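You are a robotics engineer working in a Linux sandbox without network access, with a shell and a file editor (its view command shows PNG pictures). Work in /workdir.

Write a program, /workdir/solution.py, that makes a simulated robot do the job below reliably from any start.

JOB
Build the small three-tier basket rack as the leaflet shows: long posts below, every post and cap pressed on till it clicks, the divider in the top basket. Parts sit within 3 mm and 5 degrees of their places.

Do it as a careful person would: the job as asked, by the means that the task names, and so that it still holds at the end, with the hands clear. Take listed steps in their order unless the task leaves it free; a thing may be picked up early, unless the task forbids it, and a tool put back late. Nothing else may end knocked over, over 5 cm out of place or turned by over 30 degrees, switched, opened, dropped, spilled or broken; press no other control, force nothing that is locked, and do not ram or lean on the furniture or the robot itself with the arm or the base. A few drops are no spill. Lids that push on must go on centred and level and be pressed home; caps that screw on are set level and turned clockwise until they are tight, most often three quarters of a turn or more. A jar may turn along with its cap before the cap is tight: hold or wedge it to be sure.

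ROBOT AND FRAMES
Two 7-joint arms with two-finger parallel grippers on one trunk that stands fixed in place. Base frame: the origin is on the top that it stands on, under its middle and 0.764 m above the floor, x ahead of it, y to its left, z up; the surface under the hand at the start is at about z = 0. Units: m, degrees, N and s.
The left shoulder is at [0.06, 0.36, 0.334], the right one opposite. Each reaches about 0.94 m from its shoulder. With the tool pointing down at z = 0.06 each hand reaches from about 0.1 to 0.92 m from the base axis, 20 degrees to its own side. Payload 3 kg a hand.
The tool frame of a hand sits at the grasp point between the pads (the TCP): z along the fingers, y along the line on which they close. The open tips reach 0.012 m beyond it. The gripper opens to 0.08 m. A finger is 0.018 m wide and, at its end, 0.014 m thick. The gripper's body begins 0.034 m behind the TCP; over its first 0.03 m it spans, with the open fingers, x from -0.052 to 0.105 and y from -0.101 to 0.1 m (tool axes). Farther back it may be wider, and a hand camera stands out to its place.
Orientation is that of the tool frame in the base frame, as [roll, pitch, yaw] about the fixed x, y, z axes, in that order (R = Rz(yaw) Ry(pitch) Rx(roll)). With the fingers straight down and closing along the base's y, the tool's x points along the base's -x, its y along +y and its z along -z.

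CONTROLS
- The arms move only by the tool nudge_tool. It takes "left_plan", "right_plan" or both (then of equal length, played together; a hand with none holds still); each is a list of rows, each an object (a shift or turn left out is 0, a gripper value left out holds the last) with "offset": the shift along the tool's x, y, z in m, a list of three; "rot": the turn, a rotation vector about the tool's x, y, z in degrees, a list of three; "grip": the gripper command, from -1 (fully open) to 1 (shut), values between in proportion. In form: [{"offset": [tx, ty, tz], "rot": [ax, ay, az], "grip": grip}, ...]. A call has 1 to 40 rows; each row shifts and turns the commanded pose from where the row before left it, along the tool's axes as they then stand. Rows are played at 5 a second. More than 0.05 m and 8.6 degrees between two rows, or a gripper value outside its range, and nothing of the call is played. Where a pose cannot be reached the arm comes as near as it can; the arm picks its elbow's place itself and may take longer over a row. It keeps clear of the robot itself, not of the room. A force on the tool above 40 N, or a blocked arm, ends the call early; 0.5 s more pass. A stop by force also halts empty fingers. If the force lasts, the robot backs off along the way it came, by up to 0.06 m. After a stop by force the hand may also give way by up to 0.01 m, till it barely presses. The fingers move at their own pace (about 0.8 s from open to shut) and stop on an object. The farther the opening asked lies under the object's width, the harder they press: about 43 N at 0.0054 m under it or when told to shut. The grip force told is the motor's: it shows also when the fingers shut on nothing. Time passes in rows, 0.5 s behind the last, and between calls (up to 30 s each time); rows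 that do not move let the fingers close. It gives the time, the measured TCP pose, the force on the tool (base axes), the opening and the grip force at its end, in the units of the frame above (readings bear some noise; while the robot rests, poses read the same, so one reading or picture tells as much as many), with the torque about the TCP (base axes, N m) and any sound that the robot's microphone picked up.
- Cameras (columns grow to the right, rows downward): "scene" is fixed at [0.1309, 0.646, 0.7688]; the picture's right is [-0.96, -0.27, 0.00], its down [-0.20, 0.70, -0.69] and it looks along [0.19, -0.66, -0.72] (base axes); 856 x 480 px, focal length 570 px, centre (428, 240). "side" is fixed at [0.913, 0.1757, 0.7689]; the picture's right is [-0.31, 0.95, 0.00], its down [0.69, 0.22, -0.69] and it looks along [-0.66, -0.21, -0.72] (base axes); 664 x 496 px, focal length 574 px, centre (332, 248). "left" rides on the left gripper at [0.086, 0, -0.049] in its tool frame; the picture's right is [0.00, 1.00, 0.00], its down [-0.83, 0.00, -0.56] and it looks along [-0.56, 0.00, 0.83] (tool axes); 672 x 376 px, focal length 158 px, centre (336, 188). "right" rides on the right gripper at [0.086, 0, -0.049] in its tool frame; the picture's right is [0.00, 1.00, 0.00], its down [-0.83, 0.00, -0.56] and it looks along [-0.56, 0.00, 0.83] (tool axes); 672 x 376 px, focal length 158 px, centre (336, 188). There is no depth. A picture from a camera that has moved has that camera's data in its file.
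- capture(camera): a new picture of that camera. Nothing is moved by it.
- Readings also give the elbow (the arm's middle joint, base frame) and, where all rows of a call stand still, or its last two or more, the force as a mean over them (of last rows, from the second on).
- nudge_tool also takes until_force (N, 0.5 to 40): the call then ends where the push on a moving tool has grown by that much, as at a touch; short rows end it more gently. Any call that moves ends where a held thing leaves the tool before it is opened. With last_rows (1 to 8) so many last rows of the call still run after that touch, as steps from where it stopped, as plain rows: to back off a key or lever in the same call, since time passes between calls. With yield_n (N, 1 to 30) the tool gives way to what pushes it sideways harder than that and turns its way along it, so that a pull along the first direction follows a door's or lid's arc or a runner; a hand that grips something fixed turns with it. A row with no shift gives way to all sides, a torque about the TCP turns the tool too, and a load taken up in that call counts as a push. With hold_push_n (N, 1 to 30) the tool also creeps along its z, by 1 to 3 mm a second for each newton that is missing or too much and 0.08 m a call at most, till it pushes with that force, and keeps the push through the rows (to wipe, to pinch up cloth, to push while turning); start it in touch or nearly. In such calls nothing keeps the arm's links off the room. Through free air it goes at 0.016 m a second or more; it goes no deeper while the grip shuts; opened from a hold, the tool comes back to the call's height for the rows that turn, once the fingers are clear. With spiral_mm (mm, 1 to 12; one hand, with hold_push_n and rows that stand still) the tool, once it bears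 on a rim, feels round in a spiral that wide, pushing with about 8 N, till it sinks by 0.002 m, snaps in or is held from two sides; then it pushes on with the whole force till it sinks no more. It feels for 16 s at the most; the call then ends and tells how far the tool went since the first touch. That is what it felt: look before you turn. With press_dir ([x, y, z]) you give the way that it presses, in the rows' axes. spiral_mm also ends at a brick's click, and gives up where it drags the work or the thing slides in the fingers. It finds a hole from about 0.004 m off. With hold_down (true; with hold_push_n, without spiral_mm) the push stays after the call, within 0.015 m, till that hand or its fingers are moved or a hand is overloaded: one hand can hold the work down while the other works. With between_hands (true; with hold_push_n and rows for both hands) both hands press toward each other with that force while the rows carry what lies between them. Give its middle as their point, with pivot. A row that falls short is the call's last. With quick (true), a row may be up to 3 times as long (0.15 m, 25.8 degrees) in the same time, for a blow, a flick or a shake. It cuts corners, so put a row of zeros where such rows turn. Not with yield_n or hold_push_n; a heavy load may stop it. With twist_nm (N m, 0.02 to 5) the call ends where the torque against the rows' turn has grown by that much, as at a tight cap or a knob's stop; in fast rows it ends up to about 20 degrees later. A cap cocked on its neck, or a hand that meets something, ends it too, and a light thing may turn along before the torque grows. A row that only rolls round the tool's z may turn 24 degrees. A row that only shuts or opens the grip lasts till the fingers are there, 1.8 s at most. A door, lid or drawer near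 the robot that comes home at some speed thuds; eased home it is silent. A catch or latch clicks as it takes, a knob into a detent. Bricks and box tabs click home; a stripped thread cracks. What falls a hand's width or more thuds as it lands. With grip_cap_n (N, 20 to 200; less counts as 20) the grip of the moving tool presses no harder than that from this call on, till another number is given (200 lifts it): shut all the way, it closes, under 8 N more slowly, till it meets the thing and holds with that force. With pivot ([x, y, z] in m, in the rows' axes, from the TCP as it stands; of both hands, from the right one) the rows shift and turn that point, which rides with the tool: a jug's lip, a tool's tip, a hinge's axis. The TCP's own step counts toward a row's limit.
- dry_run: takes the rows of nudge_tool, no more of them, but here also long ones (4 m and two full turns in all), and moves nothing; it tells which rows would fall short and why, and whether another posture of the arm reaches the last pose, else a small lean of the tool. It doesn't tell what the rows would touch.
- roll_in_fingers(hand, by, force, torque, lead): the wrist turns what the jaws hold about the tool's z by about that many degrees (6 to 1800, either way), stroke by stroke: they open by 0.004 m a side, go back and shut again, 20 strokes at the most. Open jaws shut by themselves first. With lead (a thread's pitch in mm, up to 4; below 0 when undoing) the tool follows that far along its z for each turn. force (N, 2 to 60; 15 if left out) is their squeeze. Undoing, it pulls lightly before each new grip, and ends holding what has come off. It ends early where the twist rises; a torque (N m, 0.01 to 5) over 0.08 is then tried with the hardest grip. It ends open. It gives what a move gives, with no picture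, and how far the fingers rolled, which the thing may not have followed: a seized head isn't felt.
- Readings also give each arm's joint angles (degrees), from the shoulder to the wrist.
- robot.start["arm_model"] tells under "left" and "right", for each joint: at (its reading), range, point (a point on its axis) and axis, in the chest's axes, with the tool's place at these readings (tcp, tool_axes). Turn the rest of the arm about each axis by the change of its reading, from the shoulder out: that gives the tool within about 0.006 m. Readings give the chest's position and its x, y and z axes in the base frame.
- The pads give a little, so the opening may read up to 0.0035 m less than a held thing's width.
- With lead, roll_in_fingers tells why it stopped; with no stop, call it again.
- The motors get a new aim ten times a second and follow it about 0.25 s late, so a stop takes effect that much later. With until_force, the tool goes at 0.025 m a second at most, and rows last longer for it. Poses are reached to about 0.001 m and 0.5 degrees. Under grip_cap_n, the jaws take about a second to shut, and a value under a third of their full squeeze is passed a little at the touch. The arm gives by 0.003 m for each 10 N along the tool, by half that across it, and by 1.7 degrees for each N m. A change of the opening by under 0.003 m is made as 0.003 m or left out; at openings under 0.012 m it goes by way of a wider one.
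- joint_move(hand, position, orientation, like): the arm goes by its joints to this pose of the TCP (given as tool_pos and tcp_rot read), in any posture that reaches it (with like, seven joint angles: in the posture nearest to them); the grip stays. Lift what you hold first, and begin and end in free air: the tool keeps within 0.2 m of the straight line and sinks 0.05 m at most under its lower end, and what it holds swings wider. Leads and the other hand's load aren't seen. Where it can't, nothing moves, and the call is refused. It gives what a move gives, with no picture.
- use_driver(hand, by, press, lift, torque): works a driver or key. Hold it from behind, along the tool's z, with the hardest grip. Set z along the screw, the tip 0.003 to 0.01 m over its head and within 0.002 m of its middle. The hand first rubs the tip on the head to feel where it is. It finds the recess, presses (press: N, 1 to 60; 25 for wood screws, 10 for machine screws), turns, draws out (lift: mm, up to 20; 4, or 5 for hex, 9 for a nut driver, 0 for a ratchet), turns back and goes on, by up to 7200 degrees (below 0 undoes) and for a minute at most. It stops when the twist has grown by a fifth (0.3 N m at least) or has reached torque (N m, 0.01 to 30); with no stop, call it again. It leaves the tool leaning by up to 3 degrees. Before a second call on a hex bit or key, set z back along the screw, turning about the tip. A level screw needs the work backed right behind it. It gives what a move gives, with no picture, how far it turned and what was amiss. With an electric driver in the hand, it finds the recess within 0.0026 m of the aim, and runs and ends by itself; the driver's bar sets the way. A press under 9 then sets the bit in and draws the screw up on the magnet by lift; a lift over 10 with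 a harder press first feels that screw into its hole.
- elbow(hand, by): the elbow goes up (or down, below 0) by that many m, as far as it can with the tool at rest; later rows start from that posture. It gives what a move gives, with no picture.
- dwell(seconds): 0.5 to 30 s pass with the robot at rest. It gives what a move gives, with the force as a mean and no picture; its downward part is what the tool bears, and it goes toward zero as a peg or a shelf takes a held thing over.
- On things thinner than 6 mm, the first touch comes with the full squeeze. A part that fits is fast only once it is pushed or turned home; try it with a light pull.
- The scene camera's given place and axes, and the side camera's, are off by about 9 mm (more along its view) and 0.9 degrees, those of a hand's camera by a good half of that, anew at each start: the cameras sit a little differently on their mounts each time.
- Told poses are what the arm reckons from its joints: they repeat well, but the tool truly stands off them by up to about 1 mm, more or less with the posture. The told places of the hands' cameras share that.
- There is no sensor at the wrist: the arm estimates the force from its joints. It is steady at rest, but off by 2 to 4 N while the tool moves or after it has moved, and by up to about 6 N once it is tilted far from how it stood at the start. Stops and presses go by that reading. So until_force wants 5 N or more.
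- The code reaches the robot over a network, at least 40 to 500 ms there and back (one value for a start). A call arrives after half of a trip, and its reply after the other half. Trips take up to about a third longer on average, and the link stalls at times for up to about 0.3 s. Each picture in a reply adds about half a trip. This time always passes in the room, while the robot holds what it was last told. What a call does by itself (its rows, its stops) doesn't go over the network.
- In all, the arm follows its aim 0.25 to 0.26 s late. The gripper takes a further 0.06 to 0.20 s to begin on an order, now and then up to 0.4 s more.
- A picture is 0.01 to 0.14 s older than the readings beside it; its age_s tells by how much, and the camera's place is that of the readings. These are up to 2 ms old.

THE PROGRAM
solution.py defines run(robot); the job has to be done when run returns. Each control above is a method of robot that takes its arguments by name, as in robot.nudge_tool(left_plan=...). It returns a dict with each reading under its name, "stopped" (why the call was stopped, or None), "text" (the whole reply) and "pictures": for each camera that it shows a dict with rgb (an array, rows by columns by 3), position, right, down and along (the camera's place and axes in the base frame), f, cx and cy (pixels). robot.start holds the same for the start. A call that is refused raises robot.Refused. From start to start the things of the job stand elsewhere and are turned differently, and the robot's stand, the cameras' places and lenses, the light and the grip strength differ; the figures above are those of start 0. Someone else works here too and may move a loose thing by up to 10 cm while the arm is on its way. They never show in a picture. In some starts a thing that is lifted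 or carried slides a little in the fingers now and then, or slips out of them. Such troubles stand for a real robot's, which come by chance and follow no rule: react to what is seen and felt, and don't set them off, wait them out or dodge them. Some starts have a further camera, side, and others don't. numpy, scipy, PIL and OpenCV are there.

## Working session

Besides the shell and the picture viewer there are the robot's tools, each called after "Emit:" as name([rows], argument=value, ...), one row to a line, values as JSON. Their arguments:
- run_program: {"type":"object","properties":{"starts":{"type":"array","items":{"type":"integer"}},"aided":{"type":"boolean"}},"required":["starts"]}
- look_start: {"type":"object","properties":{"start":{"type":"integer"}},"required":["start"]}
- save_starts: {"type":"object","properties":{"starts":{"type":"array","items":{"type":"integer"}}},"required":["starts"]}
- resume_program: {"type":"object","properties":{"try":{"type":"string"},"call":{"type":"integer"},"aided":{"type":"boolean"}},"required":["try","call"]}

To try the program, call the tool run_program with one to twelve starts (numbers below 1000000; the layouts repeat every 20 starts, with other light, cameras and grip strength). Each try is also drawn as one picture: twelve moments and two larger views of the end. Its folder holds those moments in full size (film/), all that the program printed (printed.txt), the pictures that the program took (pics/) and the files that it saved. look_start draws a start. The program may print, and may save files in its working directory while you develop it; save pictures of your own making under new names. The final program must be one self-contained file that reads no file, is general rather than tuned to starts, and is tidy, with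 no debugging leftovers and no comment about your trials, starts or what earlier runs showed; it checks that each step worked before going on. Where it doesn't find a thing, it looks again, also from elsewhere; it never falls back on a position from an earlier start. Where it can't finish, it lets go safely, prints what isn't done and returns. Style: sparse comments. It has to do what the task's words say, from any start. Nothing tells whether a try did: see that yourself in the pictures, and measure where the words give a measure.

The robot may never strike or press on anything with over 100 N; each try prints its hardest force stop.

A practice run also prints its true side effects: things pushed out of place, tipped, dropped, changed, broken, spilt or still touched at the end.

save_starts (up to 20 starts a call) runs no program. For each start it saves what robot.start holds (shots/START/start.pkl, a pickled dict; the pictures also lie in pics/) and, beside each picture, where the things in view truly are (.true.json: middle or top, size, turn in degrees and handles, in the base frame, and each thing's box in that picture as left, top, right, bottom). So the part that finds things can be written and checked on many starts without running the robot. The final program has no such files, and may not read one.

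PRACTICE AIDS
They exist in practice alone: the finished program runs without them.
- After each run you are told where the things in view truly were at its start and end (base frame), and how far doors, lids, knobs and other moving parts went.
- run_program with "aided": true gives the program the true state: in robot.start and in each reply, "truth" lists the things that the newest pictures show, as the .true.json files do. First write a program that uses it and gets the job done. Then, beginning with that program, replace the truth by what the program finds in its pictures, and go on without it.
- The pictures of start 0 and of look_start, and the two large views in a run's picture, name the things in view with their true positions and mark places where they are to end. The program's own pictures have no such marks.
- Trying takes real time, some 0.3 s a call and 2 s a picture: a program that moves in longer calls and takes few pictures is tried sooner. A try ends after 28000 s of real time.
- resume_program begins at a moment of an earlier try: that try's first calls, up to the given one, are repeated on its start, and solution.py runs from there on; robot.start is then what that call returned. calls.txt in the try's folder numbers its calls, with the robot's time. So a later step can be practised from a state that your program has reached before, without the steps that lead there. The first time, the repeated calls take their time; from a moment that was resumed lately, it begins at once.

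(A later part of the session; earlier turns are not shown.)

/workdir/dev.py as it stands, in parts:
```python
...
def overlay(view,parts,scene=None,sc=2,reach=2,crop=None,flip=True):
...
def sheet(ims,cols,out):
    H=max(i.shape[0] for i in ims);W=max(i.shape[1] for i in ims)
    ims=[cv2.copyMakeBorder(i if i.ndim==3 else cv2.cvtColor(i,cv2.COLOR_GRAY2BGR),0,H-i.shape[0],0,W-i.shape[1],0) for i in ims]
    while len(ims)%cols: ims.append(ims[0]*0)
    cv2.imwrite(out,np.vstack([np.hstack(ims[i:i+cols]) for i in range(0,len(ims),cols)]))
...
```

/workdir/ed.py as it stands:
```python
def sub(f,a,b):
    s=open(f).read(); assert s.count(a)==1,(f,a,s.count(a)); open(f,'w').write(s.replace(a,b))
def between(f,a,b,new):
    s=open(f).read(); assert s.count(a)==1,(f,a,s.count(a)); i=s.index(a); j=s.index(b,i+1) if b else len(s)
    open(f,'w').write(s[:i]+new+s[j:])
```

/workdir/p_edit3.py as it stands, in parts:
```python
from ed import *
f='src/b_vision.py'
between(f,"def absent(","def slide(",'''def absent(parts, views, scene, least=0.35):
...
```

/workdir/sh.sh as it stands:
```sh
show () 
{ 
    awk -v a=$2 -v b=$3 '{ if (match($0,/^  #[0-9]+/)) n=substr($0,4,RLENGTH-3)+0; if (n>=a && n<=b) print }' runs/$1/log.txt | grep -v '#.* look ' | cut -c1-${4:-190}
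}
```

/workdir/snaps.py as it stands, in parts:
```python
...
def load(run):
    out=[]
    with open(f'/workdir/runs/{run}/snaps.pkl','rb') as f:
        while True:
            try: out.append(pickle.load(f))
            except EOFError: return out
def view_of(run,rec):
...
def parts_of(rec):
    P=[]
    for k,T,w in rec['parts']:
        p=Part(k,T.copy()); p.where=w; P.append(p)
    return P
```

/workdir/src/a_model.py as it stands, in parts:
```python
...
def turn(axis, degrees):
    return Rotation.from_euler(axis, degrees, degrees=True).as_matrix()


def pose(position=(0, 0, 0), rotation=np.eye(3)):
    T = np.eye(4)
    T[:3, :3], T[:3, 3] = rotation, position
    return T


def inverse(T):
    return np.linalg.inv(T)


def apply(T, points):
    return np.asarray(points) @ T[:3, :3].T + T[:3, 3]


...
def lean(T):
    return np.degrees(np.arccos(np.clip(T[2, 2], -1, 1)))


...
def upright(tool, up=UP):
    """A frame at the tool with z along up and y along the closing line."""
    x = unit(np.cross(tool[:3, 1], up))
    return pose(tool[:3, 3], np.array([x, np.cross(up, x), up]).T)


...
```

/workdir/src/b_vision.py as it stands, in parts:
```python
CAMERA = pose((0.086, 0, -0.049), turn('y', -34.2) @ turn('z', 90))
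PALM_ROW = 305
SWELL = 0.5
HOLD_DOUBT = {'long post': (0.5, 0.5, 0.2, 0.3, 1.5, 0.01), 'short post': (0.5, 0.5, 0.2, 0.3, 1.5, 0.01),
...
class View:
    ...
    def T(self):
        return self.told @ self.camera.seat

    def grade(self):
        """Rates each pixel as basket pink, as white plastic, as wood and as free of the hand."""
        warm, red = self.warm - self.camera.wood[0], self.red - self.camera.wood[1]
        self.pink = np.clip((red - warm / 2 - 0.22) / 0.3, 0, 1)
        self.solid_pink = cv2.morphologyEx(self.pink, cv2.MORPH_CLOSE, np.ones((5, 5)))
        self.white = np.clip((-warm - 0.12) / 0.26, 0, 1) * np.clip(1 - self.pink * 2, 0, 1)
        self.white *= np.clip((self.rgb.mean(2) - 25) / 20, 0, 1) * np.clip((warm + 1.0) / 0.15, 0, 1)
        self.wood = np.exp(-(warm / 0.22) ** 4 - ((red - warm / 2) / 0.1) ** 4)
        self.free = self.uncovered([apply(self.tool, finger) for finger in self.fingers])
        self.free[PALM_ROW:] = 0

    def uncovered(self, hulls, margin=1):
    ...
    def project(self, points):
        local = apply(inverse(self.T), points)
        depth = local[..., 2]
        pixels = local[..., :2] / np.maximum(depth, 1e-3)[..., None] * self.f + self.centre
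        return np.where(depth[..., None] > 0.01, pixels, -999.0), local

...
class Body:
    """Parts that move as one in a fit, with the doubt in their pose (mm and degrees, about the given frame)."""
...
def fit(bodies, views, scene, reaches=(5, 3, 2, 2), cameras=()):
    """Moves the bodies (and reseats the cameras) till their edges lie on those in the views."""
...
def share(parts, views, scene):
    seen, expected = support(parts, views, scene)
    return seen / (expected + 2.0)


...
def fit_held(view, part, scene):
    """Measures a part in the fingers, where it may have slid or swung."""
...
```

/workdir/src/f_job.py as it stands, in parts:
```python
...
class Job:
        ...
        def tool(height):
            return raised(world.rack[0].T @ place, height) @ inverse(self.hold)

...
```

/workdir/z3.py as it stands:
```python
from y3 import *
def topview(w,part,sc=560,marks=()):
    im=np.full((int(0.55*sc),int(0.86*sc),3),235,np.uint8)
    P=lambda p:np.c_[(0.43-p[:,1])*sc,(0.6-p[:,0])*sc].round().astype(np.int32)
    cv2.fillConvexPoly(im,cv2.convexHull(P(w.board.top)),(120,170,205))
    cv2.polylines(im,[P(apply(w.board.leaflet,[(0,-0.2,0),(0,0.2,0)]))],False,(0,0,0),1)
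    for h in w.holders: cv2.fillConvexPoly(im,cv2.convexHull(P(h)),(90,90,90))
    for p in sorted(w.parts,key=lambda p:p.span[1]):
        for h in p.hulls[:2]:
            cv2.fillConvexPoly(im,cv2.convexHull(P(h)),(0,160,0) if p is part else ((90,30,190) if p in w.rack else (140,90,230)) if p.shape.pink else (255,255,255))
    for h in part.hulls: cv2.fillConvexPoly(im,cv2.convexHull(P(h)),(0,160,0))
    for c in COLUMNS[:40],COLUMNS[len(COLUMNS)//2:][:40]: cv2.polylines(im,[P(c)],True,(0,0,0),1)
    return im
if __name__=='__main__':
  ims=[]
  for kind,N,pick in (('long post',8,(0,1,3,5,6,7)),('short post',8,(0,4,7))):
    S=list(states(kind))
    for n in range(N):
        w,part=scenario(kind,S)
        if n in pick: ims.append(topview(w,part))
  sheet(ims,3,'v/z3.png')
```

```bash
cd /workdir && cat y1.py snaps.py | head -70; . ./sh.sh; show 022_start2 335 432 200 | grep -v 'parts\|joint_move' | head -70
```

```text
from snaps import *
ims=[]
for a in sys.argv[1:]:
    run,ns=a.split(':'); R=load(run)
    for n in map(int,ns.split(',')):
        r=[r for r in R if r['n']==n][0]; v=view_of(run,r); P=parts_of(r); held=[p for p in P if p.where=='held']
        h=held[0]; c=apply(v.tool,(0,0,0.008))
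        T=inverse(v.tool)@h.T
        print(n,'foot in tool',(T[:3,3]*1000).round(1),'axis',T[:3,2].round(3),'world lean',round(lean(h.T),1),'tool pitch',round(np.degrees(np.arcsin(-v.tool[2,0])),1),'share',round(share([h],[v],P),2))
        ims.append(overlay(v,[p for p in P if p.where!='loose'],P,sc=3,crop=(c,60)))
sheet(ims,4,'v/y1.png')
from dev import *
from PIL import Image
import os
def load(run):
    out=[]
    with open(f'/workdir/runs/{run}/snaps.pkl','rb') as f:
        while True:
            try: out.append(pickle.load(f))
            except EOFError: return out
def view_of(run,rec):
    best=None
    for j in glob.glob(f'/workdir/runs/{run}/pics/*_{rec["hand"]}.json'):
        d=json.load(open(j)); d=d.get('camera',d)
        e=np.linalg.norm(np.array(d['position'])-rec['told'][:3,3])+1e-6*abs(int(os.path.basename(j).split('_')[0])-rec['n'])
        if best is None or e<best[0]: best=(e,j,d)
    e,j,d=best; d=dict(d); d['rgb']=np.array(Image.open(j[:-4]+'png').convert('RGB'))
    c=Camera(); c.seat=rec['seat']; c.wood=rec['wood']
    v=View(d,c,rec['opening']); v.file=j; return v
def parts_of(rec):
    P=[]
    for k,T,w in rec['parts']:
        p=Part(k,T.copy()); p.where=w; P.append(p)
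    return P
  #335 t618 r9 [309.5 104.  258.9] F[-0.8  1.3 -1.2] w14.8  [  42    2   20  128    0   50 -148] 
  sight hold change [-1.1 -0.9 -5.9 -0.  -4.   0.5]
update 
  rack [302.5  15.9  60.4] 87.6 lean 0.1 share 0.88 views 3
put_down 
TROUBLE in put_down: there is no room for the long post
back_off 
  #337 t622 r4 [309.2 103.5 298.8] F[ 0.   2.2 -2.7] w14.8   
  #338 t625 r12 [309.6 103.9 284.4] F[ 0.2  1.2 -0.5] w14.8  [ 40   0  22 127   0  54 -64] 
  #339 t628 r11 [310.  103.2 272. ] F[-0.7  2.5 -1.4] w14.8  [ 39   0  22 127   0  52  14] 
  #340 t630 r11 [310.3 103.4 258.3] F[-0.5  1.1 -0.7] w14.8  [ 40   2  22 128  -1  50  92] 
  sight hold change [-0.5  0.3  1.4  0.   0.4  0.2]
  #342 t633 r9 [309.3 103.8 258.6] F[-0.3  0.7 -1.4] w14.8  [ 38   2  24 128  -1  50  32] 
  #343 t636 r9 [309.4 103.8 258.8] F[ 0.6  2.3 -0.6] w14.8  [ 37   2  25 128  -1  51 -27] 
  #345 t638 r2 [309.6 103.7 259.6] F[ 0.8  1.3 -0.8] w14.8   
  sight hold change [ 1.5  0.6  4.5 -0.   3.5 -0.7]
  #347 t641 r9 [309.8 103.3 258.8] F[ 1.5  2.2 -1.6] w14.8  [ 36   2  26 128  -1  50 -87] 
  #349 t644 r9 [309.5 103.9 259.6] F[ 1.1  1.1 -0.2] w14.8  [  35    2   27  128   -1   50 -147] 
  #351 t646 r2 [309.5 103.9 259.4] F[ 0.5  2.  -0.1] w14.8   
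  sight hold change [-0.4 -0.3 -1.8  0.  -1.5  0.2]
update 
  rack [302.4  15.9  60. ] 87.6 lean 0.2 share 0.88 views 3
mount 
  #353 t650 r7 [288.7  52.8 254.4] F[ 0.   2.7 -0.9] w14.8   
  #355 t653 r7 [267.5   2.6 249.6] F[ 0.   0.3 -0.1] w14.8   
  #356 t655 r5 [253.9 -31.1 246.4] F[-0.1  1.8 -0.6] w14.8   
  #358 t658 r5 [239.9 -64.8 243.1] F[ 0.4  1.5 -0.4] w14.8   
  sight hold change [ 0.6 -0.  -1.1 -0.  -0.2  0. ]
  rack [302.5  15.9  60. ] 87.6 lean 0.0 share 0.49 views 1
  #360 t661 r4 [240.8 -65.9 156.3] F[1.7 0.9 0.7] w14.8   
  sight hold change [ 0.6  0.3  3.  -0.   2.1 -0.1]
  rack [303.3  15.4  60.1] 87.8 lean 0.0 share 0.90 views 1
  #362 t662 r1 [241.8 -65.6 150.7] F[1.3 1.4 0.6] w14.8   
  #363 t663 r1 [241.7 -65.3 143. ] F[0.6 0.2 2.8] w14.8   
  #364 t664 r1 [241.9 -66.3 143.9] F[0.7 0.9 0.3] w14.8   
  #365 t665 r1 [241.5 -65.4 143.8] F[0.5 0.4 0.4] w14.8   
  #366 t665 r1 [241.6 -66.6 143.7] F[0.2 0.9 0.5] w14.8   
  #367 t666 r1 [241.8 -65.4 143.1] F[-0.1  0.3  0.9] w14.8   
  #368 t667 r1 [241.6 -65.4 143.1] F[ 0.4  0.4 -0.2] w14.8   
  #369 t668 r1 [241.6 -66.3 143.8] F[ 0.3  0.5 -0.1] w14.8   
  #370 t670 r14 [241.7 -66.4 143.1] F[0.6 0.8 1.5] w14.8 u6  stopped in row 6 (right hand): the force on the tool changed by as much as was asked; the commanded pose now lies on the row's line, as far
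  #371 t672 r5 [241.5 -66.5 162.6] F[ 0.3 -0.2 -0.7] w14.8   
  #372 t673 r2 [241.3 -65.4 155.7] F[-0.4  1.   2.3] w14.8   
  sight hold change [ 0.4  0.3  0.7 -0.   0.5 -0.2]
  rack [303.3  15.6  60.1] 88.0 lean 0.0 share 0.89 views 1
  #374 t674 r1 [242.2 -65.3 149.4] F[-0.6  0.8  1.9] w14.8   
  #375 t675 r1 [241.6 -65.9 143.7] F[-0.2  1.5  2.5] w14.8   
  #376 t676 r1 [241.7 -66.1 142.9] F[-0.6  1.1  4.2] w14.8   
  #377 t677 r1 [241.6 -66.1 142.9] F[-0.8  1.2  4. ] w14.8   
  #378 t677 r1 [241.6 -66.1 142.9] F[-0.8  1.   3.9] w14.8   
  #379 t678 r1 [242.8 -65.8 143. ] F[-1.2  0.5  3.2] w14.8   
  #380 t679 r1 [241.5 -64.9 143. ] F[-0.6  0.1  2.3] w14.8   
  #381 t680 r1 [241.9 -65.8 144.1] F[-1.   0.6  1.8] w14.8   
  #382 t682 r14 [241.8 -66.1 143. ] F[-1.2  1.1  3.5] w14.8 u6  stopped in row 6 (right hand): the force on the tool changed by as much as was asked; the commanded pose now lies on the row's line, as 
  #383 t684 r5 [242.4 -66.2 163. ] F[-0.5 -0.4 -0.6] w14.8   
  #384 t685 r2 [242.4 -65.8 155.7] F[-0.9 -0.5  1.6] w14.8   
  sight hold change [-0.  -0.1  0.2  0.   0.1  0.1]
  rack [303.   15.3  60.1] 88.2 lean 0.0 share 0.89 views 1
  #386 t686 r1 [240.6 -64.8 149.2] F[-0.6 -0.6  1.9] w14.8   
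  #387 t687 r1 [241.4 -64.7 143.7] F[-1.8  0.2  1.1] w14.8   
  #388 t688 r1 [240.7 -65.  143.6] F[-1.4  0.2  1.2] w14.8   
  #389 t688 r1 [240.6 -65.  143.6] F[-1.3  0.7  1.6] w14.8   
  #390 t689 r1 [241.3 -64.5 143.1] F[-0.7  0.7  2. ] w14.8   
  #391 t690 r1 [241.4 -64.6 143.1] F[-0.9  0.1  1.8] w14.8   
  #392 t691 r1 [240.5 -64.9 143. ] F[-0.3 -0.2  1.4] w14.8   
  #393 t692 r1 [240.9 -65.6 143.5] F[-0.3 -0.5  1. ] w14.8   
  #394 t694 r14 [240.8 -65.6 143.1] F[-0.6 -0.7  2.9] w14.8 u6  stopped in row 6 (right hand): the force on the tool changed by as much as was asked; the commanded pose now lies on the row's line, as 
  #395 t695 r5 [240.5 -65.5 162.9] F[ 0.1  0.9 -1. ] w14.8   
  #396 t696 r2 [241.6 -65.7 155.4] F[-0.1  1.   0.7] w14.8   
  sight hold change [ 0.  -0.   0.1  0.   0.1  0. ]
```

```bash
cd /workdir && python3 - <<'E'
from snaps import *
for run in ('022_start2','022_start4','022_start7'):
    R=load(run); print(run,[r['n'] for r in R if r['tag']=='sight' and abs(r['hold'][2,2])<0.6])
E
python3 y1.py 022_start2:341,346,359,361,373,385 022_start4:330,340,343,353 2>&1 | tail -12
```

```text
022_start2 [288, 291, 294, 301, 307, 310, 319, 330, 333, 336, 341, 346, 352, 359, 361, 373, 385, 397, 405, 411, 418, 428, 440, 445, 451, 460, 466, 472, 481, 483, 491, 497, 500]
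022_start4 [259, 262, 265, 268, 330, 340, 343, 353]
022_start7 [288, 293, 297, 306, 318, 330, 335]
341 foot in tool [-70.1   0.2   6.5] axis [ 1.    0.   -0.03] world lean 88.6 tool pitch 0.1 share 0.44
346 foot in tool [-68.6   0.9  11. ] axis [ 1.   -0.01 -0.09] world lean 85.2 tool pitch 0.1 share 0.79
359 foot in tool [-68.4   0.5   8.1] axis [ 1.   -0.01 -0.06] world lean 0.1 tool pitch -86.8 share 0.65
361 foot in tool [-67.8   0.8  11.1] axis [ 1.   -0.01 -0.09] world lean 2.2 tool pitch -86.8 share 0.75
373 foot in tool [-67.4   1.1  11.8] axis [ 0.99 -0.01 -0.1 ] world lean 0.5 tool pitch -84.6 share 0.8
385 foot in tool [-67.4   1.   12.1] axis [ 0.99 -0.01 -0.1 ] world lean 0.4 tool pitch -84.4 share 0.82
330 foot in tool [-31.2   0.    6.1] axis [ 1.    0.   -0.03] world lean 1.9 tool pitch -89.8 share 0.68
340 foot in tool [-28.4   0.1   4.4] axis [ 1.    0.01 -0.04] world lean 0.4 tool pitch -87.9 share 0.76
343 foot in tool [-29.1   0.    5.1] axis [ 1.    0.   -0.04] world lean 0.7 tool pitch -87.2 share 0.71
353 foot in tool [-28.3   0.1   4.4] axis [ 1.    0.01 -0.05] world lean 1.1 tool pitch -88.1 share 0.71
```

View /workdir/v/y1.png

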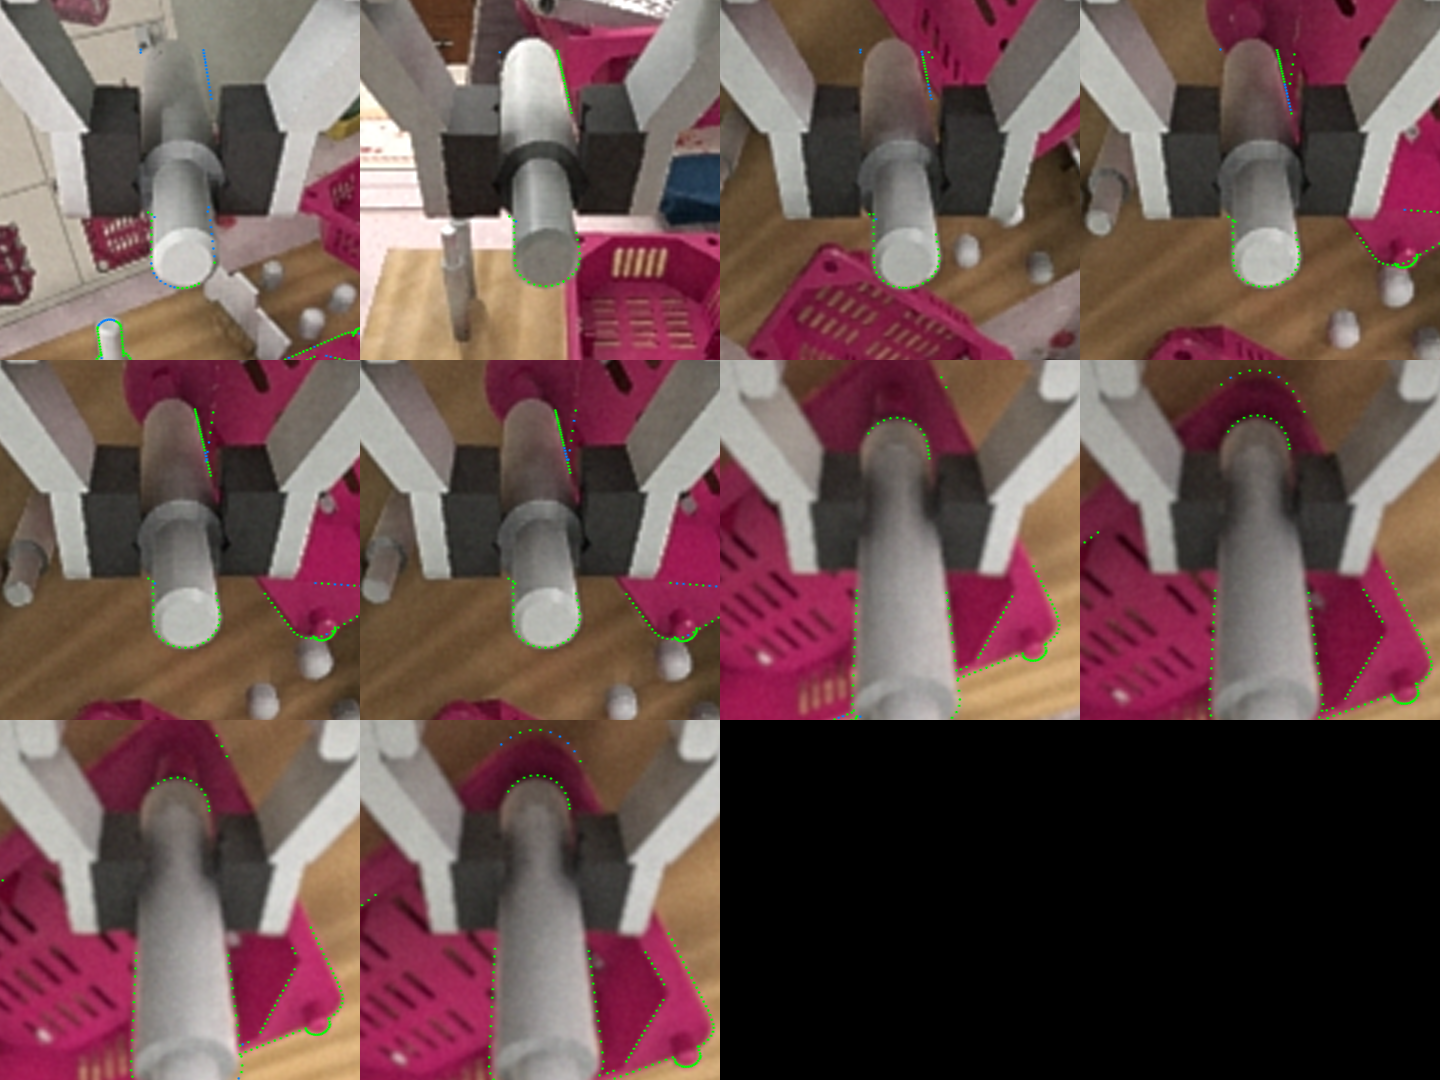

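```bash
cd /workdir && python3 - <<'E'
from snaps import *
ims=[]
for run,n in (('022_start2',361),('022_start4',330),('022_start7',293),('022_start8',None),('022_start5',None),('022_start10',None)):
    R=load(run); r=[r for r in R if r['n']==n][0] if n else R[5]; v=view_of(run,r)
    im=v.rgb[...,::-1].astype(np.uint8).copy()
    for row in (305,320,335): im[row,::4]=(0,255,0)
    ims.append(im[230:])
cv2.imwrite('v/a.png',np.vstack([np.hstack(ims[i:i+2]) for i in (0,2,4)]))
E
```

```text
(no output)
```

View /workdir/v/a.png

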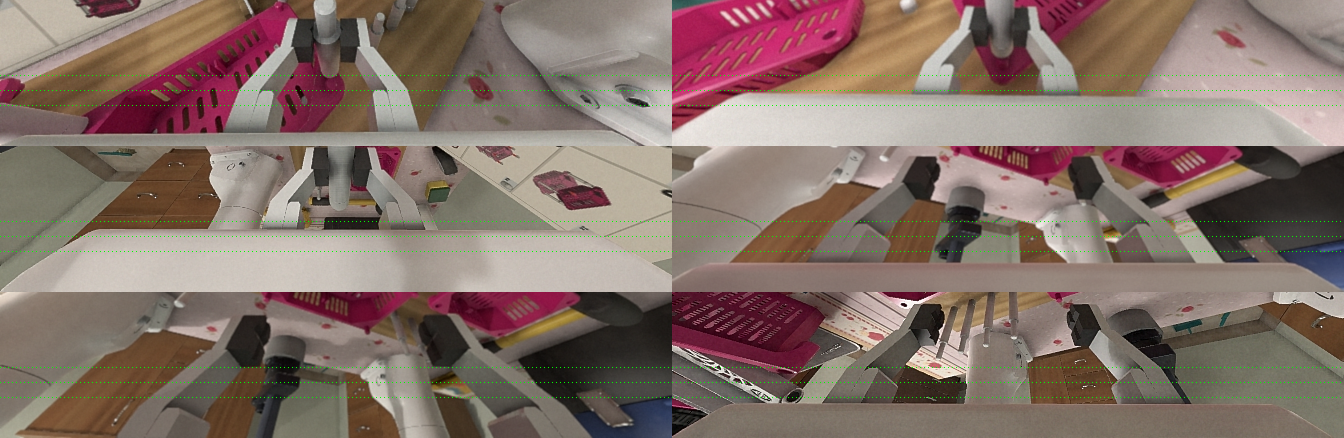

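```bash
cd /workdir && python3 - <<'E'
from ed import *
sub('src/b_vision.py',"PALM_ROW = 305\n","PALM_EDGE = (0.022, 0, -0.032)\n")
sub('src/b_vision.py',"        self.free[PALM_ROW:] = 0\n","        self.free[int(self.project(apply(self.tool, PALM_EDGE))[0][1]):] = 0\n")
E
python3 - <<'E'
from snaps import *
for run in ['022_start%d'%s for s in range(12)]:
    R=load(run); out=[]
    for h in ('left','right'):
        rr=[r for r in R if r['hand']==h]
        if not rr: continue
        v=view_of(run,rr[len(rr)//2]); row=v.project(apply(v.tool,PALM_EDGE))[0][1]
        g=v.rgb[:,250:420].mean(2); sd=abs(np.diff(g,axis=0)).mean(1); e=295+sd[295:].argmax()
        out.append((h,round(v.f),round(row),int(e)))
    print(run,out)
E
```

```text
022_start0 [('left', 158, 301, 318), ('right', 158, 339, 354)]
022_start1 [('left', 158, 312, 328), ('right', 158, 326, 342)]
022_start2 [('left', 158, 313, 331), ('right', 158, 349, 361)]
022_start3 [('left', 158, 313, 329), ('right', 158, 336, 350)]
022_start4 [('left', 158, 313, 328), ('right', 158, 310, 325)]
022_start5 [('left', 158, 329, 347), ('right', 158, 391, 320)]
022_start6 [('left', 158, 345, 363), ('right', 158, 358, 372)]
022_start7 [('left', 158, 297, 313), ('right', 158, 344, 359)]
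022_start8 [('left', 158, 357, 372), ('right', 158, 330, 346)]
022_start9 [('left', 158, 361, 301), ('right', 158, 368, 356)]
022_start10 [('left', 158, 324, 341), ('right', 158, 296, 309)]
022_start11 [('left', 158, 376, 303), ('right', 158, 350, 364)]
```

```bash
cd /workdir && sed -i 's/^PALM_EDGE = .*/PALM_EDGE = (0.021, 0, -0.033)/' src/b_vision.py && cat > q3.py <<'E'
from snaps import *
for run in sys.argv[1:]:
    R=load(run); g=None
    for r in R:
        if r['tag']=='take' and r['hold'] is not None:
            g=r['hold']
            if abs(g[2,2])<0.8: print(run,'grasp',(g[:3,3]*1000).round(1),'swing %.1f'%np.degrees(np.arctan2(g[2,2],abs(g[0,2]))))
            out=[]
        if r['tag']=='sight' and g is not None and abs(g[2,2])<0.8:
            v=view_of(run,r); P=parts_of(r); h=[p for p in P if p.where=='held'][0]
            h.T=v.tool@g; fit_held(v,h,P); T=inverse(v.tool)@h.T
            print('   ',r['n'],(T[:3,3]*1000).round(1),'sw %.1f'%np.degrees(np.arctan2(T[2,2],abs(T[0,2]))),'sh %.2f'%share([h],[v],P),'lean %.0f'%lean(h.T))
E
python3 q3.py 022_start2 022_start4 022_start7 | awk 'NR%2==1 || /grasp/' | head -40
```

```text
022_start2 grasp [-69.6   0.    4.9] swing -0.0
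    291 [-68.5   1.   10.4] sw -4.7 sh 0.63 lean 85
    301 [-69.9   0.2   3.9] sw 0.9 sh 0.30 lean 91
    310 [-66.4  -0.2  14.8] sw -7.9 sh 0.60 lean 82
    330 [-69.7   0.2   9.3] sw -3.2 sh 0.35 lean 87
    336 [-66.5  -0.2  14.9] sw -7.8 sh 0.58 lean 82
    346 [-68.7   1.1  10.3] sw -4.5 sh 0.62 lean 86
    359 [-67.7   0.9  11.2] sw -5.3 sh 0.62 lean 2
    373 [-66.6   0.1  15. ] sw -7.9 sh 0.82 lean 3
    397 [-67.3   1.1  11.9] sw -5.9 sh 0.68 lean 0
    411 [-67.4   1.   12. ] sw -5.9 sh 0.66 lean 0
    428 [-67.3   1.   12. ] sw -5.9 sh 0.66 lean 0
    445 [-67.7  -0.2  11.9] sw -5.6 sh 0.54 lean 84
    460 [-68.8  -0.1   5.9] sw -1.9 sh 0.33 lean 88
    472 [-70.1  -1.    3.3] sw 0.1 sh 0.32 lean 90
    483 [-66.4   0.2  15. ] sw -7.8 sh 0.84 lean 2
    497 [-66.5   0.4  10.7] sw -4.5 sh 0.83 lean 1
022_start4 grasp [-29.8  -0.    9.4] swing 0.1
    262 [-27.6   0.3   7.2] sw 1.0 sh 0.62 lean 91
    268 [-27.3   0.1   8.2] sw -1.2 sh 0.83 lean 91
022_start4 grasp [-30.3   0.    5.5] swing 0.2
    330 [-31.2   0.    6.1] sw -1.7 sh 0.68 lean 2
    343 [-29.1   0.    5.1] sw -2.1 sh 0.71 lean 1
022_start7 grasp [-50.5  -0.    5.7] swing -0.1
    293 [-50.8  -0.2   6.6] sw -2.1 sh 0.75 lean 88
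    306 [-49.3  -0.1   8.2] sw -3.8 sh 0.88 lean 1
    330 [-48.7  -0.3   7.7] sw -4.1 sh 0.85 lean 1
```

```bash
cd /workdir && cat > q4.py <<'E'
from snaps import *
ims=[]
for run,ns in (('022_start2',(336,373,397,472)),('022_start7',(293,330)),('022_start4',(330,343))):
    R=load(run)
    for r in R:
        if r['tag']=='take' and r['hold'] is not None: g=r['hold']
        if r['tag']=='sight' and r['n'] in ns:
            v=view_of(run,r); P=parts_of(r); h=[p for p in P if p.where=='held'][0]; out=[]; best=(0,None)
            for sw in (4,0,-4,-8,-12):
                h.T=v.tool@pose((0,0,0.005),turn('y',-sw*np.sign(g[0,2])))@pose((0,0,-0.005))@g
                s0=share([h],[v],P)
                fit([Body([h],(1,0.3,1.5,0.3,3,0.01),upright(v.tool@pose((0,0,0.005)),h.T[:3,2]))],[v],P,(5,3,2,2))
                T=inverse(v.tool)@h.T; s=share([h],[v],P); best=max(best,(s,h.T),key=lambda b:b[0])
                out.append('%s %.1f %.2f'%((T[:3,3]*1000).round(1),np.degrees(np.arctan2(T[2,2],abs(T[0,2]))),s))
            print(run,r['n'],' | '.join(out)); h.T=best[1]
            ims.append(overlay(v,[h],P,sc=4,crop=(apply(v.tool,(0,0,0.008)),50)))
sheet(ims,4,'v/y1.png')
E
python3 q4.py
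```

```text
022_start2 336 [-70.3  -0.1   3.1] 0.6 0.23 | [-68.    0.3  12.8] -6.0 0.44 | [-67.2  -0.2  15.1] -7.7 0.58 | [-67.1  -0.2  15.1] -7.8 0.58 | [-68.1  -0.2  15.4] -8.4 0.51
022_start2 373 [-67.    0.1  15.3] -7.9 0.78 | [-67.   -0.   15.2] -7.8 0.81 | [-66.9  -0.   15.2] -7.9 0.81 | [-66.8  -0.   15.1] -7.9 0.81 | [-67.6  -0.1  15.3] -8.2 0.59
022_start2 397 [-67.    0.1  15.2] -7.8 0.80 | [-67.    0.   15.1] -7.8 0.82 | [-66.9   0.   15.1] -7.8 0.82 | [-66.8   0.   15.1] -7.9 0.82 | [-67.8  -0.   15.3] -8.3 0.59
022_start2 472 [-69.4  -0.6  -2.4] 5.9 0.21 | [-70.1  -0.7   4.8] -0.8 0.32 | [-68.4   0.3  12.2] -5.8 0.35 | [-68.   -0.   15.1] -8.0 0.44 | [-68.2  -0.   15.2] -8.2 0.44
022_start7 293 [-51.4  -0.4   1.6] 1.4 0.73 | [-51.   -0.1   6.7] -2.0 0.73 | [-50.9  -0.1   6.7] -2.1 0.74 | [-50.8  -0.1   6.7] -2.2 0.75 | [-51.3   0.3  10.1] -5.5 0.60
022_start7 330 [-49.5  -0.2   8.2] -3.6 0.87 | [-49.3  -0.2   8.1] -3.8 0.87 | [-49.1  -0.2   8. ] -3.9 0.87 | [-48.9  -0.2   7.9] -4.0 0.86 | [-49.9  -0.   11.6] -6.6 0.64
022_start4 330 [-31.3   0.1   6.1] -1.6 0.67 | [-31.2   0.1   6.1] -1.7 0.68 | [-31.1   0.1   6. ] -1.8 0.69 | [-31.1   0.    6. ] -1.9 0.69 | [-30.9   0.2   8.9] -6.1 0.48
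022_start4 343 [-29.9   0.    5.8] -0.5 0.53 | [-31.1  -0.    6.2] -1.9 0.68 | [-31.2  -0.    6.2] -1.9 0.68 | [-31.   -0.1   6.3] -2.3 0.69 | [-31.    0.1   9.7] -7.1 0.48
```

View /workdir/v/y1.png

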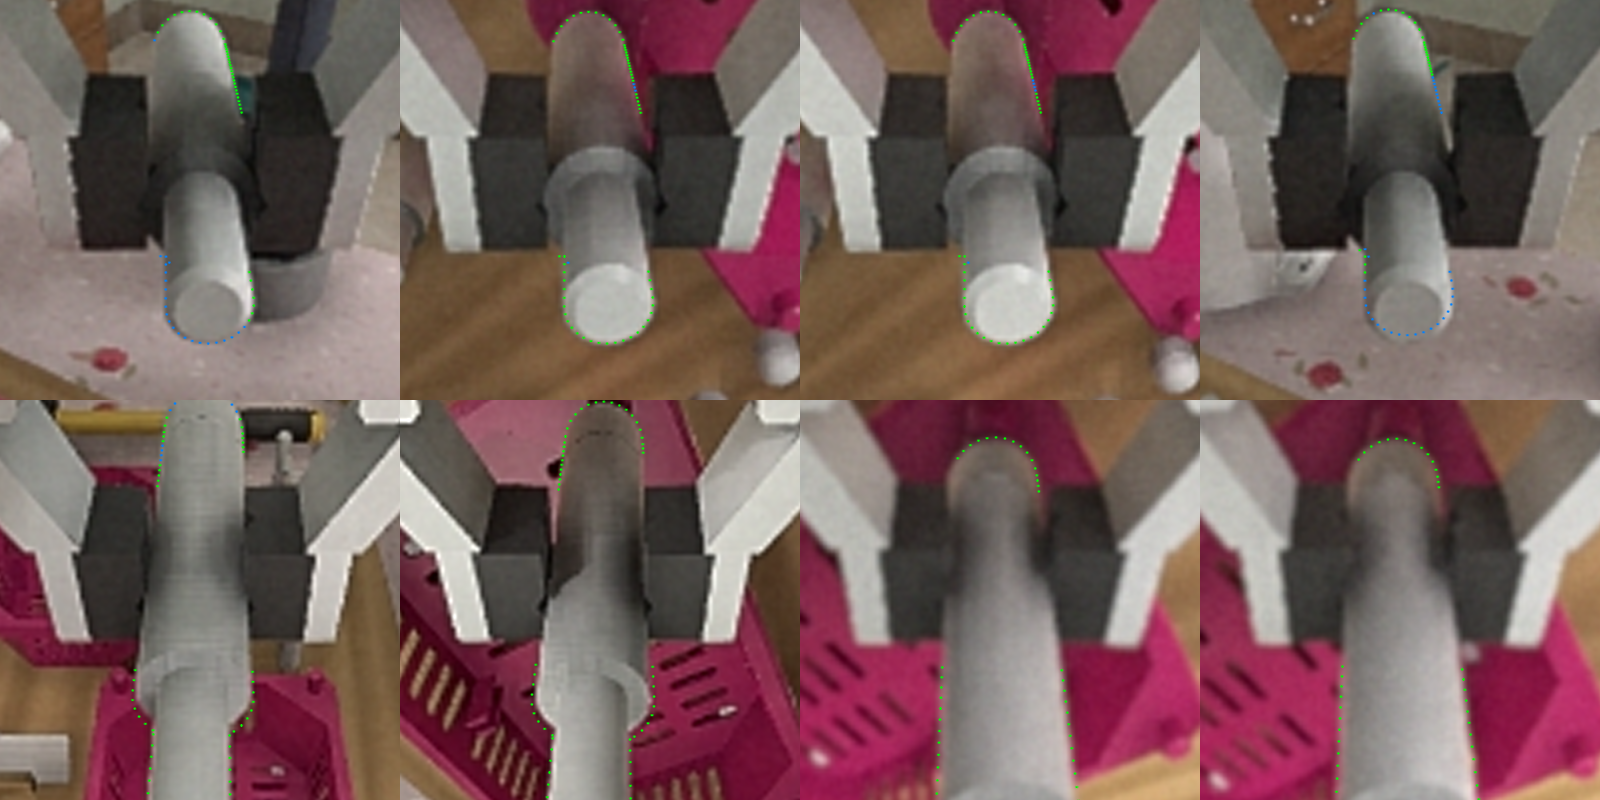

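```bash
cd /workdir && . ./sh.sh; show 022_start8 122 229 200 | grep -v 'joint_move\|rack \[' | grep -v '^  #[0-9]* t[0-9]* [lr]\(9\|1[0-9]\|[5-8]\|2\) .*w\(79\|80\)' | cut -c1-230 | head -90
```

```text
update 
find 
  parts [('basket', [409, 265, 33], 0), ('basket', [410, -225, 32], 0), ('divider', [449, -39, 36], 0), ('long post', [259, 186, 61], 0), ('short post', [260, -144, 51], 0), ('cap', [420, 11, 21], 0),
drag cap [450.4  32.3  19.3] left cost 0.4 yaw -150 pitch 0 lean 90 open 0 spot [456.5  60.7  19.3] lean 90
  #134 t213 l9 [417.9 415.4 374. ] F[ 1.3  2.9 -0.8] w0.0  [ 16 -37 -21 145 -13  71 -29] 
  #136 t217 l10 [438.  186.8 232.4] F[ 2.7  2.2 -0.4] w0.0  [ 20 -14   4 150   2  44 -80] 
  #137 t219 l7 [450.8  34.6 137.6] F[ 1.8  2.2 -1.3] w0.0   
  #138 t220 l4 [451.3  35.   56.2] F[ 1.5  1.1 -0.9] w0.0   
recheck 
  truth est [451.9  32.5  19.3] axis [0.24 0.97 0.  ] true [451.  31.  18.] {'yaw': -14.0, 'tilt': 90}
  #140 t222 l1 [453.6  35.9  45.7] F[ 1.5  1.5 -0.5] w0.0   
  #141 t224 l11 [453.5  35.7  40.6] F[ 2.1  1.6 -1.4] w0.0 u5  stopped in row 10 (left hand): the force on the tool changed by as much as was asked; the commanded pose now lies on the row's line, as f
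  #142 t225 l1 [453.8  35.6  40.5] F[2.6 1.9 0.8] w0.0   
  #143 t227 l8 [461.7  75.   39.4] F[ 1.4  2.3 -1.3] w0.0 u12  
  #144 t228 l3 [462.1  75.1  74.5] F[ 0.2  1.6 -0.7] w0.0   
check_lie 
  #145 t230 l3 [462.1  75.5 137.6] F[ 2.1  1.9 -2.5] w80.0   
TROUBLE in check_lie: the cap does not rest where it was left
  truth est [460.2  71.8  18.5] axis [-0.71 -0.71 -0.  ] true [453.  38.  20.] {'yaw': -11.0, 'tilt': 128}
TROUBLE in drag: the cap does not rest where it was left
back_off 
  #155 t248 l4 [395.9  75.4 221.7] F[ 0.8  0.8 -2.1] w80.0   
update 
find 
  parts [('basket', [410, 266, 32], 0), ('basket', [410, -224, 32], 0), ('divider', [450, -39, 36], 0), ('long post', [260, 186, 60], 0), ('short post', [260, -144, 51], 0), ('cap', [421, 11, 21], 0),
drag cap [452.5  38.9  19.7] left cost 0.3 yaw -30 pitch -0 lean 78 open 0 spot [450.8  68.1  17.4] lean 78
  #166 t273 l13 [426.2  58.1 158.7] F[ 0.1  3.7 -1.4] w0.0  [ 32   5   8 142  -1  33 -76] 
  #167 t276 l12 [453.5  41.4 137.5] F[ 1.3  2.3 -0.5] w0.0  [ 42  12  -3 136   1  32   8] 
  #169 t278 l4 [453.8  42.8  55.7] F[ 1.9  1.9 -0.9] w0.0   
recheck 
  truth est [452.   39.8  19.7] axis [-0.18  0.96  0.21] true [453.  38.  20.] {'yaw': -11.0, 'tilt': 128}
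  #171 t280 l1 [452.   43.   47.3] F[ 1.   1.8 -0.9] w0.0   
  #172 t282 l11 [452.   43.3  46.3] F[1.4 1.  0.6] w0.0 u5  stopped in row 7 (left hand): the force on the tool changed by as much as was asked; the commanded pose now lies on the row's line, as far a
  #173 t282 l1 [451.4  42.1  45.9] F[0.8 0.8 2.9] w0.0   
  #174 t284 l8 [449.   82.8  43.9] F[ 1.1  2.  -1.6] w0.0 u12  
  #175 t286 l3 [448.   82.5  79.5] F[ 2.6  0.8 -1. ] w0.0   
check_lie 
  #176 t287 l3 [448.4  82.9 137. ] F[ 1.7  2.5 -1.2] w80.0   
TROUBLE in check_lie: the cap does not rest where it was left
  truth est [449.   79.3  18.5] axis [-0.71 -0.71 -0.  ] true [453.  48.  20.] {'yaw': -13.0, 'tilt': 180}
TROUBLE in drag: the cap does not rest where it was left
back_off 
  #187 t303 l4 [395.   82.9 219.9] F[ 1.4  0.8 -2.8] w80.0   
update 
find 
  parts [('basket', [410, 266, 32], 0), ('basket', [410, -225, 32], 0), ('divider', [450, -39, 35], 0), ('long post', [260, 186, 60], 0), ('short post', [260, -144, 51], 0), ('cap', [421, 11, 21], 0),
  planned in 17 s
take cap [420.9  10.8  20.9] right cost 1.7 yaw 170 pitch -0 lean 0 open 27 spot [480. 120.   9.] lean 0
  #207 t360 r10 [ 407.9 -392.4  367.1] F[ 0.4 -0.2  1.2] w26.8  [ 18 -40 -20 148 -14  71 -35] 
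  #209 t364 r11 [ 415.1 -165.2  237.6] F[ 0.7  0.  -0.2] w26.8  [ 24 -16   4 152   2  45 -87] 
  #210 t366 r8 [419.4  11.4 136.8] F[ 1.2 -0.2 -0.1] w26.8   
  #211 t368 r4 [419.7  10.7  57.9] F[1.2 0.1 0.6] w26.8   
  #213 t369 r1 [420.1   9.8  50.2] F[ 1.1 -0.7  0.8] w26.8   
  #214 t370 r6 [420.7   9.9  27.2] F[ 0.3 -1.6  1.3] w26.8 u9  
  #215 t372 r1 [420.2   9.8  27.2] F[ 0.7 -0.2  0.5] w17.4   
  #216 t373 r3 [419.8  10.5  57.5] F[ 0.6 -0.7  0.3] w17.4   
put_down 
  #217 t374 r4 [420.3   9.9 143.1] F[ 2.  -0.2 -0.1] w17.4   
  #218 t377 r13 [448.7  64.8 142.6] F[0.7 0.9 1. ] w17.4  [ 47  20   0 122   0  38 -28] 
  #220 t382 r13 [480.1 119.3 142.4] F[ 1.2 -0.4  0.9] w17.4  [ 51  29  -3 108   2  44  67] 
  #222 t384 r4 [479.7 119.5  51.1] F[ 1.7 -0.6  0.7] w17.4   
  sight hold change [ 0.1  0.3  0.5 -0.1  0.1  0. ]
  #224 t385 r2 [479.9 119.7  46.9] F[1.  0.  0.7] w17.4   
  #225 t387 r5 [479.8 119.3  30.4] F[ 1.  -0.8  0.8] w17.4 u9  
  #226 t389 r13 [480.2 119.6  27. ] F[1.5 0.7 0.1] w17.4 u5  stopped in row 8 (right hand): the force on the tool changed by as much as was asked; the commanded pose now lies on the row's line, as far
let_go 
  #227 t390 r1 [480.2 119.7  27. ] F[ 1.6  0.9 -0.2] w17.4   
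  #228 t391 r1 [480.3 119.7  27. ] F[ 1.6  0.9 -0.4] w27.4   
  #229 t392 r4 [479.6 119.   65.2] F[ 1.4 -0.3  0.4] w27.4   
check_lie 
```

```bash
cd /workdir && cat z2.py y3.py | head -90; tail -n 25 z2a.txt | cut -c1-150
```

```text
from z3 import *
import time
def chain(w,part):
    out=[]; t=time.time()
    for n in range(16):
        kind=w.to_do[0][0]; strays=w.strays() if part.fallen else []
        m=w.mounting_move([part],None)
        if m:
            h=held_as(part.kind,m.grasp.T); out.append(f'mount{np.degrees(np.arctan2(h[2,0],-h[2,2])):.0f}{m.arm.name[0]}{m.cost:.1f}({time.time()-t:.0f}s)'); return True,out
        m=w.freeing_move(strays)
        if not m and len(w.to_do[0][1])==4 and part.kind=='cap': m=w.clearing_move()
        if not m:
            if kind!=part.kind:
                while w.to_do[0][1]:
                    o=[p for p in w.loose if p.kind==kind]; w.attach(min(o,key=lambda p:abs(p.middle[1]-0.3)),w.to_do[0][1][0])
                w.to_do.pop(0); out.append('|'); continue
            o=[p for p in w.loose if p is not part and p.kind==kind]
            if not o: return False,out+[f'({time.time()-t:.0f}s)']
            out.append('.'); w.attach(min(o,key=lambda p:np.linalg.norm(p.middle-w.rack[0].middle)),w.to_do[0][1][0]); continue
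        if m.part is part: out.append(f"{'drag%.0f'%(1000*np.linalg.norm(m.spot[:3,3]-part.T[:3,3])) if not m.grasp.opening else 'stand%.0f'%lean(m.spot) if lean(m.spot)<30 else 'lay'}{m.arm.name[0]}{m.cost:.1f}")
        m.part.T=m.spot
    return False,out
ims=[]
for kind in sys.argv[3:]:
    kind=kind.replace('_',' '); S=list(states(kind)); res=[]
    for n in range(int(sys.argv[2])):
        w,part=scenario(kind,S); w.to_do=[(k,list(T)) for k,T in w.to_do]; at=(part.middle*1000).round(); n0=len(w.rack); ok,out=chain(w,part); res.append(ok)
        print(kind,n0,at,ok,' '.join(out),flush=True)
        if not ok: ims.append(topview(w,part,420)); sheet(list(ims),4,f'v/z2_{sys.argv[3]}.png')
    print(kind,np.mean(res))
from fa import *
rng=np.random.default_rng(int(sys.argv[1]))
RUNS=['021_start%d'%s for s in (40,56,58,52,42,43)]
def states(kind):
    for run in RUNS:
      R=load(run)
      for i,r in enumerate(R):
        if r['tag']=='take' and any(k==kind and w=='held' for k,T,w in r['parts']):
            nxt=[q for q in R[i+1:] if q['tag']=='let_go'][0]
            a=[T for k,T,w in r['parts'] if w=='held'][0][:3,3]; z=[x for x in nxt['arms'] if x['name']==nxt['arm']][0]['aim'][:3,3]
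            yield r,a,z
def scenario(kind,S):
    r,a,z=S[rng.integers(len(S))]; w=world_of(r); w.holders=r['holders']; part=[p for p in w.loose if p.where=='held'][0]; room=w.room(part)
    while True:
        c=a+(z-a)*rng.uniform(0,1)**1.5+rng.normal(size=3)*0.045; R=turn('z',rng.uniform(0,360))@turn('y',90)
        ax=c+np.outer(np.linspace(-0.5,0.5,7)*LENGTH[kind],R[:,2]); c[2]=w.board.ground(ax).max()+RADIUS[kind]
        part.T=pose(c-R[:,2]*LENGTH[kind]/2,R); sk=apply(part.T,part.shape.skin)
        if room.tree.query(sk)[0].min()<0.003 or apply(inverse(w.board.leaflet),sk)[:,0].max()>0: continue
        if any((p.shape.pink and p.span[0]<0.02 and (abs(apply(inverse(p.T),sk)[:,:2])<(0.085,0.053)).all(1).any()) for p in w.parts): continue
        return w,part
def feasible(w,part,skews,tips,opening,pitches=(-25,-12,0,15,30,45),rolls=(0,),on_top=False):
    k=part.kind; hs=[0.011] if k=='cap' else np.linspace(0.008,LENGTH[k]-SPIGOT-0.006,5).tolist()+[LENGTH[k]-0.01]*on_top
    ahead=np.degrees(np.arctan2(part.T[1,2],part.T[0,2])); room=w.room(part)
    P=[pose(apply(part.T,UP*z)+UP*(overreach(p)+t-RADIUS[k]+abs(np.sin(np.radians(ro)))*(opening/2+0.0145)),pointing(ahead+s+side,p,ro)) for z,s,side,p,t,ro in product(hs,skews,(0,180),pitches,tips,rolls)]
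    return any(np.isfinite(room.easiest(a,P,opening)[0]) for a in w.arms)
if __name__=='__main__':
  for kind in sys.argv[3:]:
    kind=kind.replace('_',' '); S=list(states(kind)); res=[]
    for n in range(int(sys.argv[2])):
        w,part=scenario(kind,S)
        if kind=='cap':
            a=feasible(w,part,range(0,180,15),[0.0015],0.032); b=a or feasible(w,part,range(0,180,10),[0.0015,0.006],0.030)
            c=b or feasible(w,part,range(0,180,10),[0.0015],0.030,rolls=(-10,10)); d=c
        else:
            a=feasible(w,part,(0,-20,20,-40,40),[0.0015],0.044); b=a or feasible(w,part,(0,-10,10),[0.0015,0.0055],0.028) or feasible(w,part,(-20,20,-30,30,-40,40),[0.0055],0.044)
            c=b or feasible(w,part,(-50,50,-60,60),[0.0055],0.068); d=c
        e=d or feasible(w,part,range(0,180,10),[2*RADIUS[kind]],0.0,(-35,-25,-12,0,15,30,45,60),on_top=True)
        f=e or feasible(w,part,range(0,180,10),[2*RADIUS[kind]],0.0,(-25,0,30),rolls=(-20,20),on_top=True)
        res.append((a,b,c,e,f,w.board.margin(part.middle)>0))
    print(kind,'base,tips,skew/roll,touch,touch+roll,onboard',np.mean(res,0))
cap right pitch 90 put 0.4 dir [ 0.6 -0.8 -0. ] (3, 'z 0.30', np.float64(6.0), array([  3,   3,   4, 160, -20,  23,  51]), array([ 76,  41,  16,  90, 
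cap right pitch 65 put 0.7 dir [ 0.6 -0.7 -0.4] (3, 'z 0.28', np.float64(7.0), array([  50,   43,   16,   92,    7,   66, -123]), array([ 63,  26,  27
cap left pitch 120 put 0.5 dir [0.7 0.4 0.5] (3, 'z 0.34', np.float64(5.0), array([ 18,  18,   5, 132,   5,  59,   9]), array([ 88,  39,   5, 114, -76
cap right pitch 120 put 0.4 dir [ 0.4 -0.8  0.5] (3, 'z 0.27', np.float64(7.0), array([ 51,  52,  21,  76, -22,  86,  -4]), array([ 90,  56,  -5,  81,
cap right pitch 120 put 0.8 dir [0.9 0.  0.5] (3, 'z 0.32', np.float64(43.0), array([ 57,  58,  20,  66, -37,  85, -31]), array([-15, -37, 124, 153, -
cap left pitch 65 put 0.7 dir [ 0.6  0.7 -0.4] (3, 'z 0.28', np.float64(7.0), array([  13,   -2,   -5,  164,   37,   39, -137]), array([ 56,  14,  30,
cap right pitch 120 put 0.4 dir [ 0.4 -0.8  0.5] (3, 'z 0.29', np.float64(6.0), array([ 46,  40,  20,  98, -32,  73, -22]), array([ 89,  50,   0,  92,
cap left pitch 90 put 0.4 dir [0.5 0.9 0. ] (3, 'z 0.30', np.float64(6.0), array([  9,   7,   3, 158,  -1,  16,  74]), array([ 72,  37,  18,  98, -50,
cap right pitch 78 put 0.6 dir [ 0.3 -0.9 -0.2] (3, 'z 0.29', np.float64(12.0), array([  16,    4,    7,  157,  -10,   31, -193]), array([ 69,  44,  1
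cap right pitch 65 put 0.7 dir [-0.  -0.9 -0.4] (3, 'z 0.28', np.float64(8.0), array([  42,   43,   13,   92,   10,   64, -139]), array([ 58,  51,  15
cap left pitch -75 put 0.7 dir [-1.  -0.  -0.3] (3, 'z 0.27', np.float64(9.0), array([ 16,  11,   3, 147,  37,  29,  20]), array([  31,   38,    7,   
cap left pitch 65 put 0.7 dir [ 0.9 -0.2 -0.4] (3, 'z 0.28', np.float64(12.0), array([  54,   47,   20,   84,   -9,   75, -162]), array([ 20,  -7,  69
cap left pitch 105 put 0.2 dir [0.6 0.7 0.3] (3, 'z 0.31', np.float64(5.0), array([ 13,   8,   2, 149,  18,  34,  29]), array([ 80,  35,  14, 109, -53
cap left pitch -75 put 0.7 dir [-1.  -0.  -0.3] (3, 'z 0.27', np.float64(8.0), array([ 13,   6,  -1, 153,  36,  30,  12]), array([  29,   32,    6,   
```

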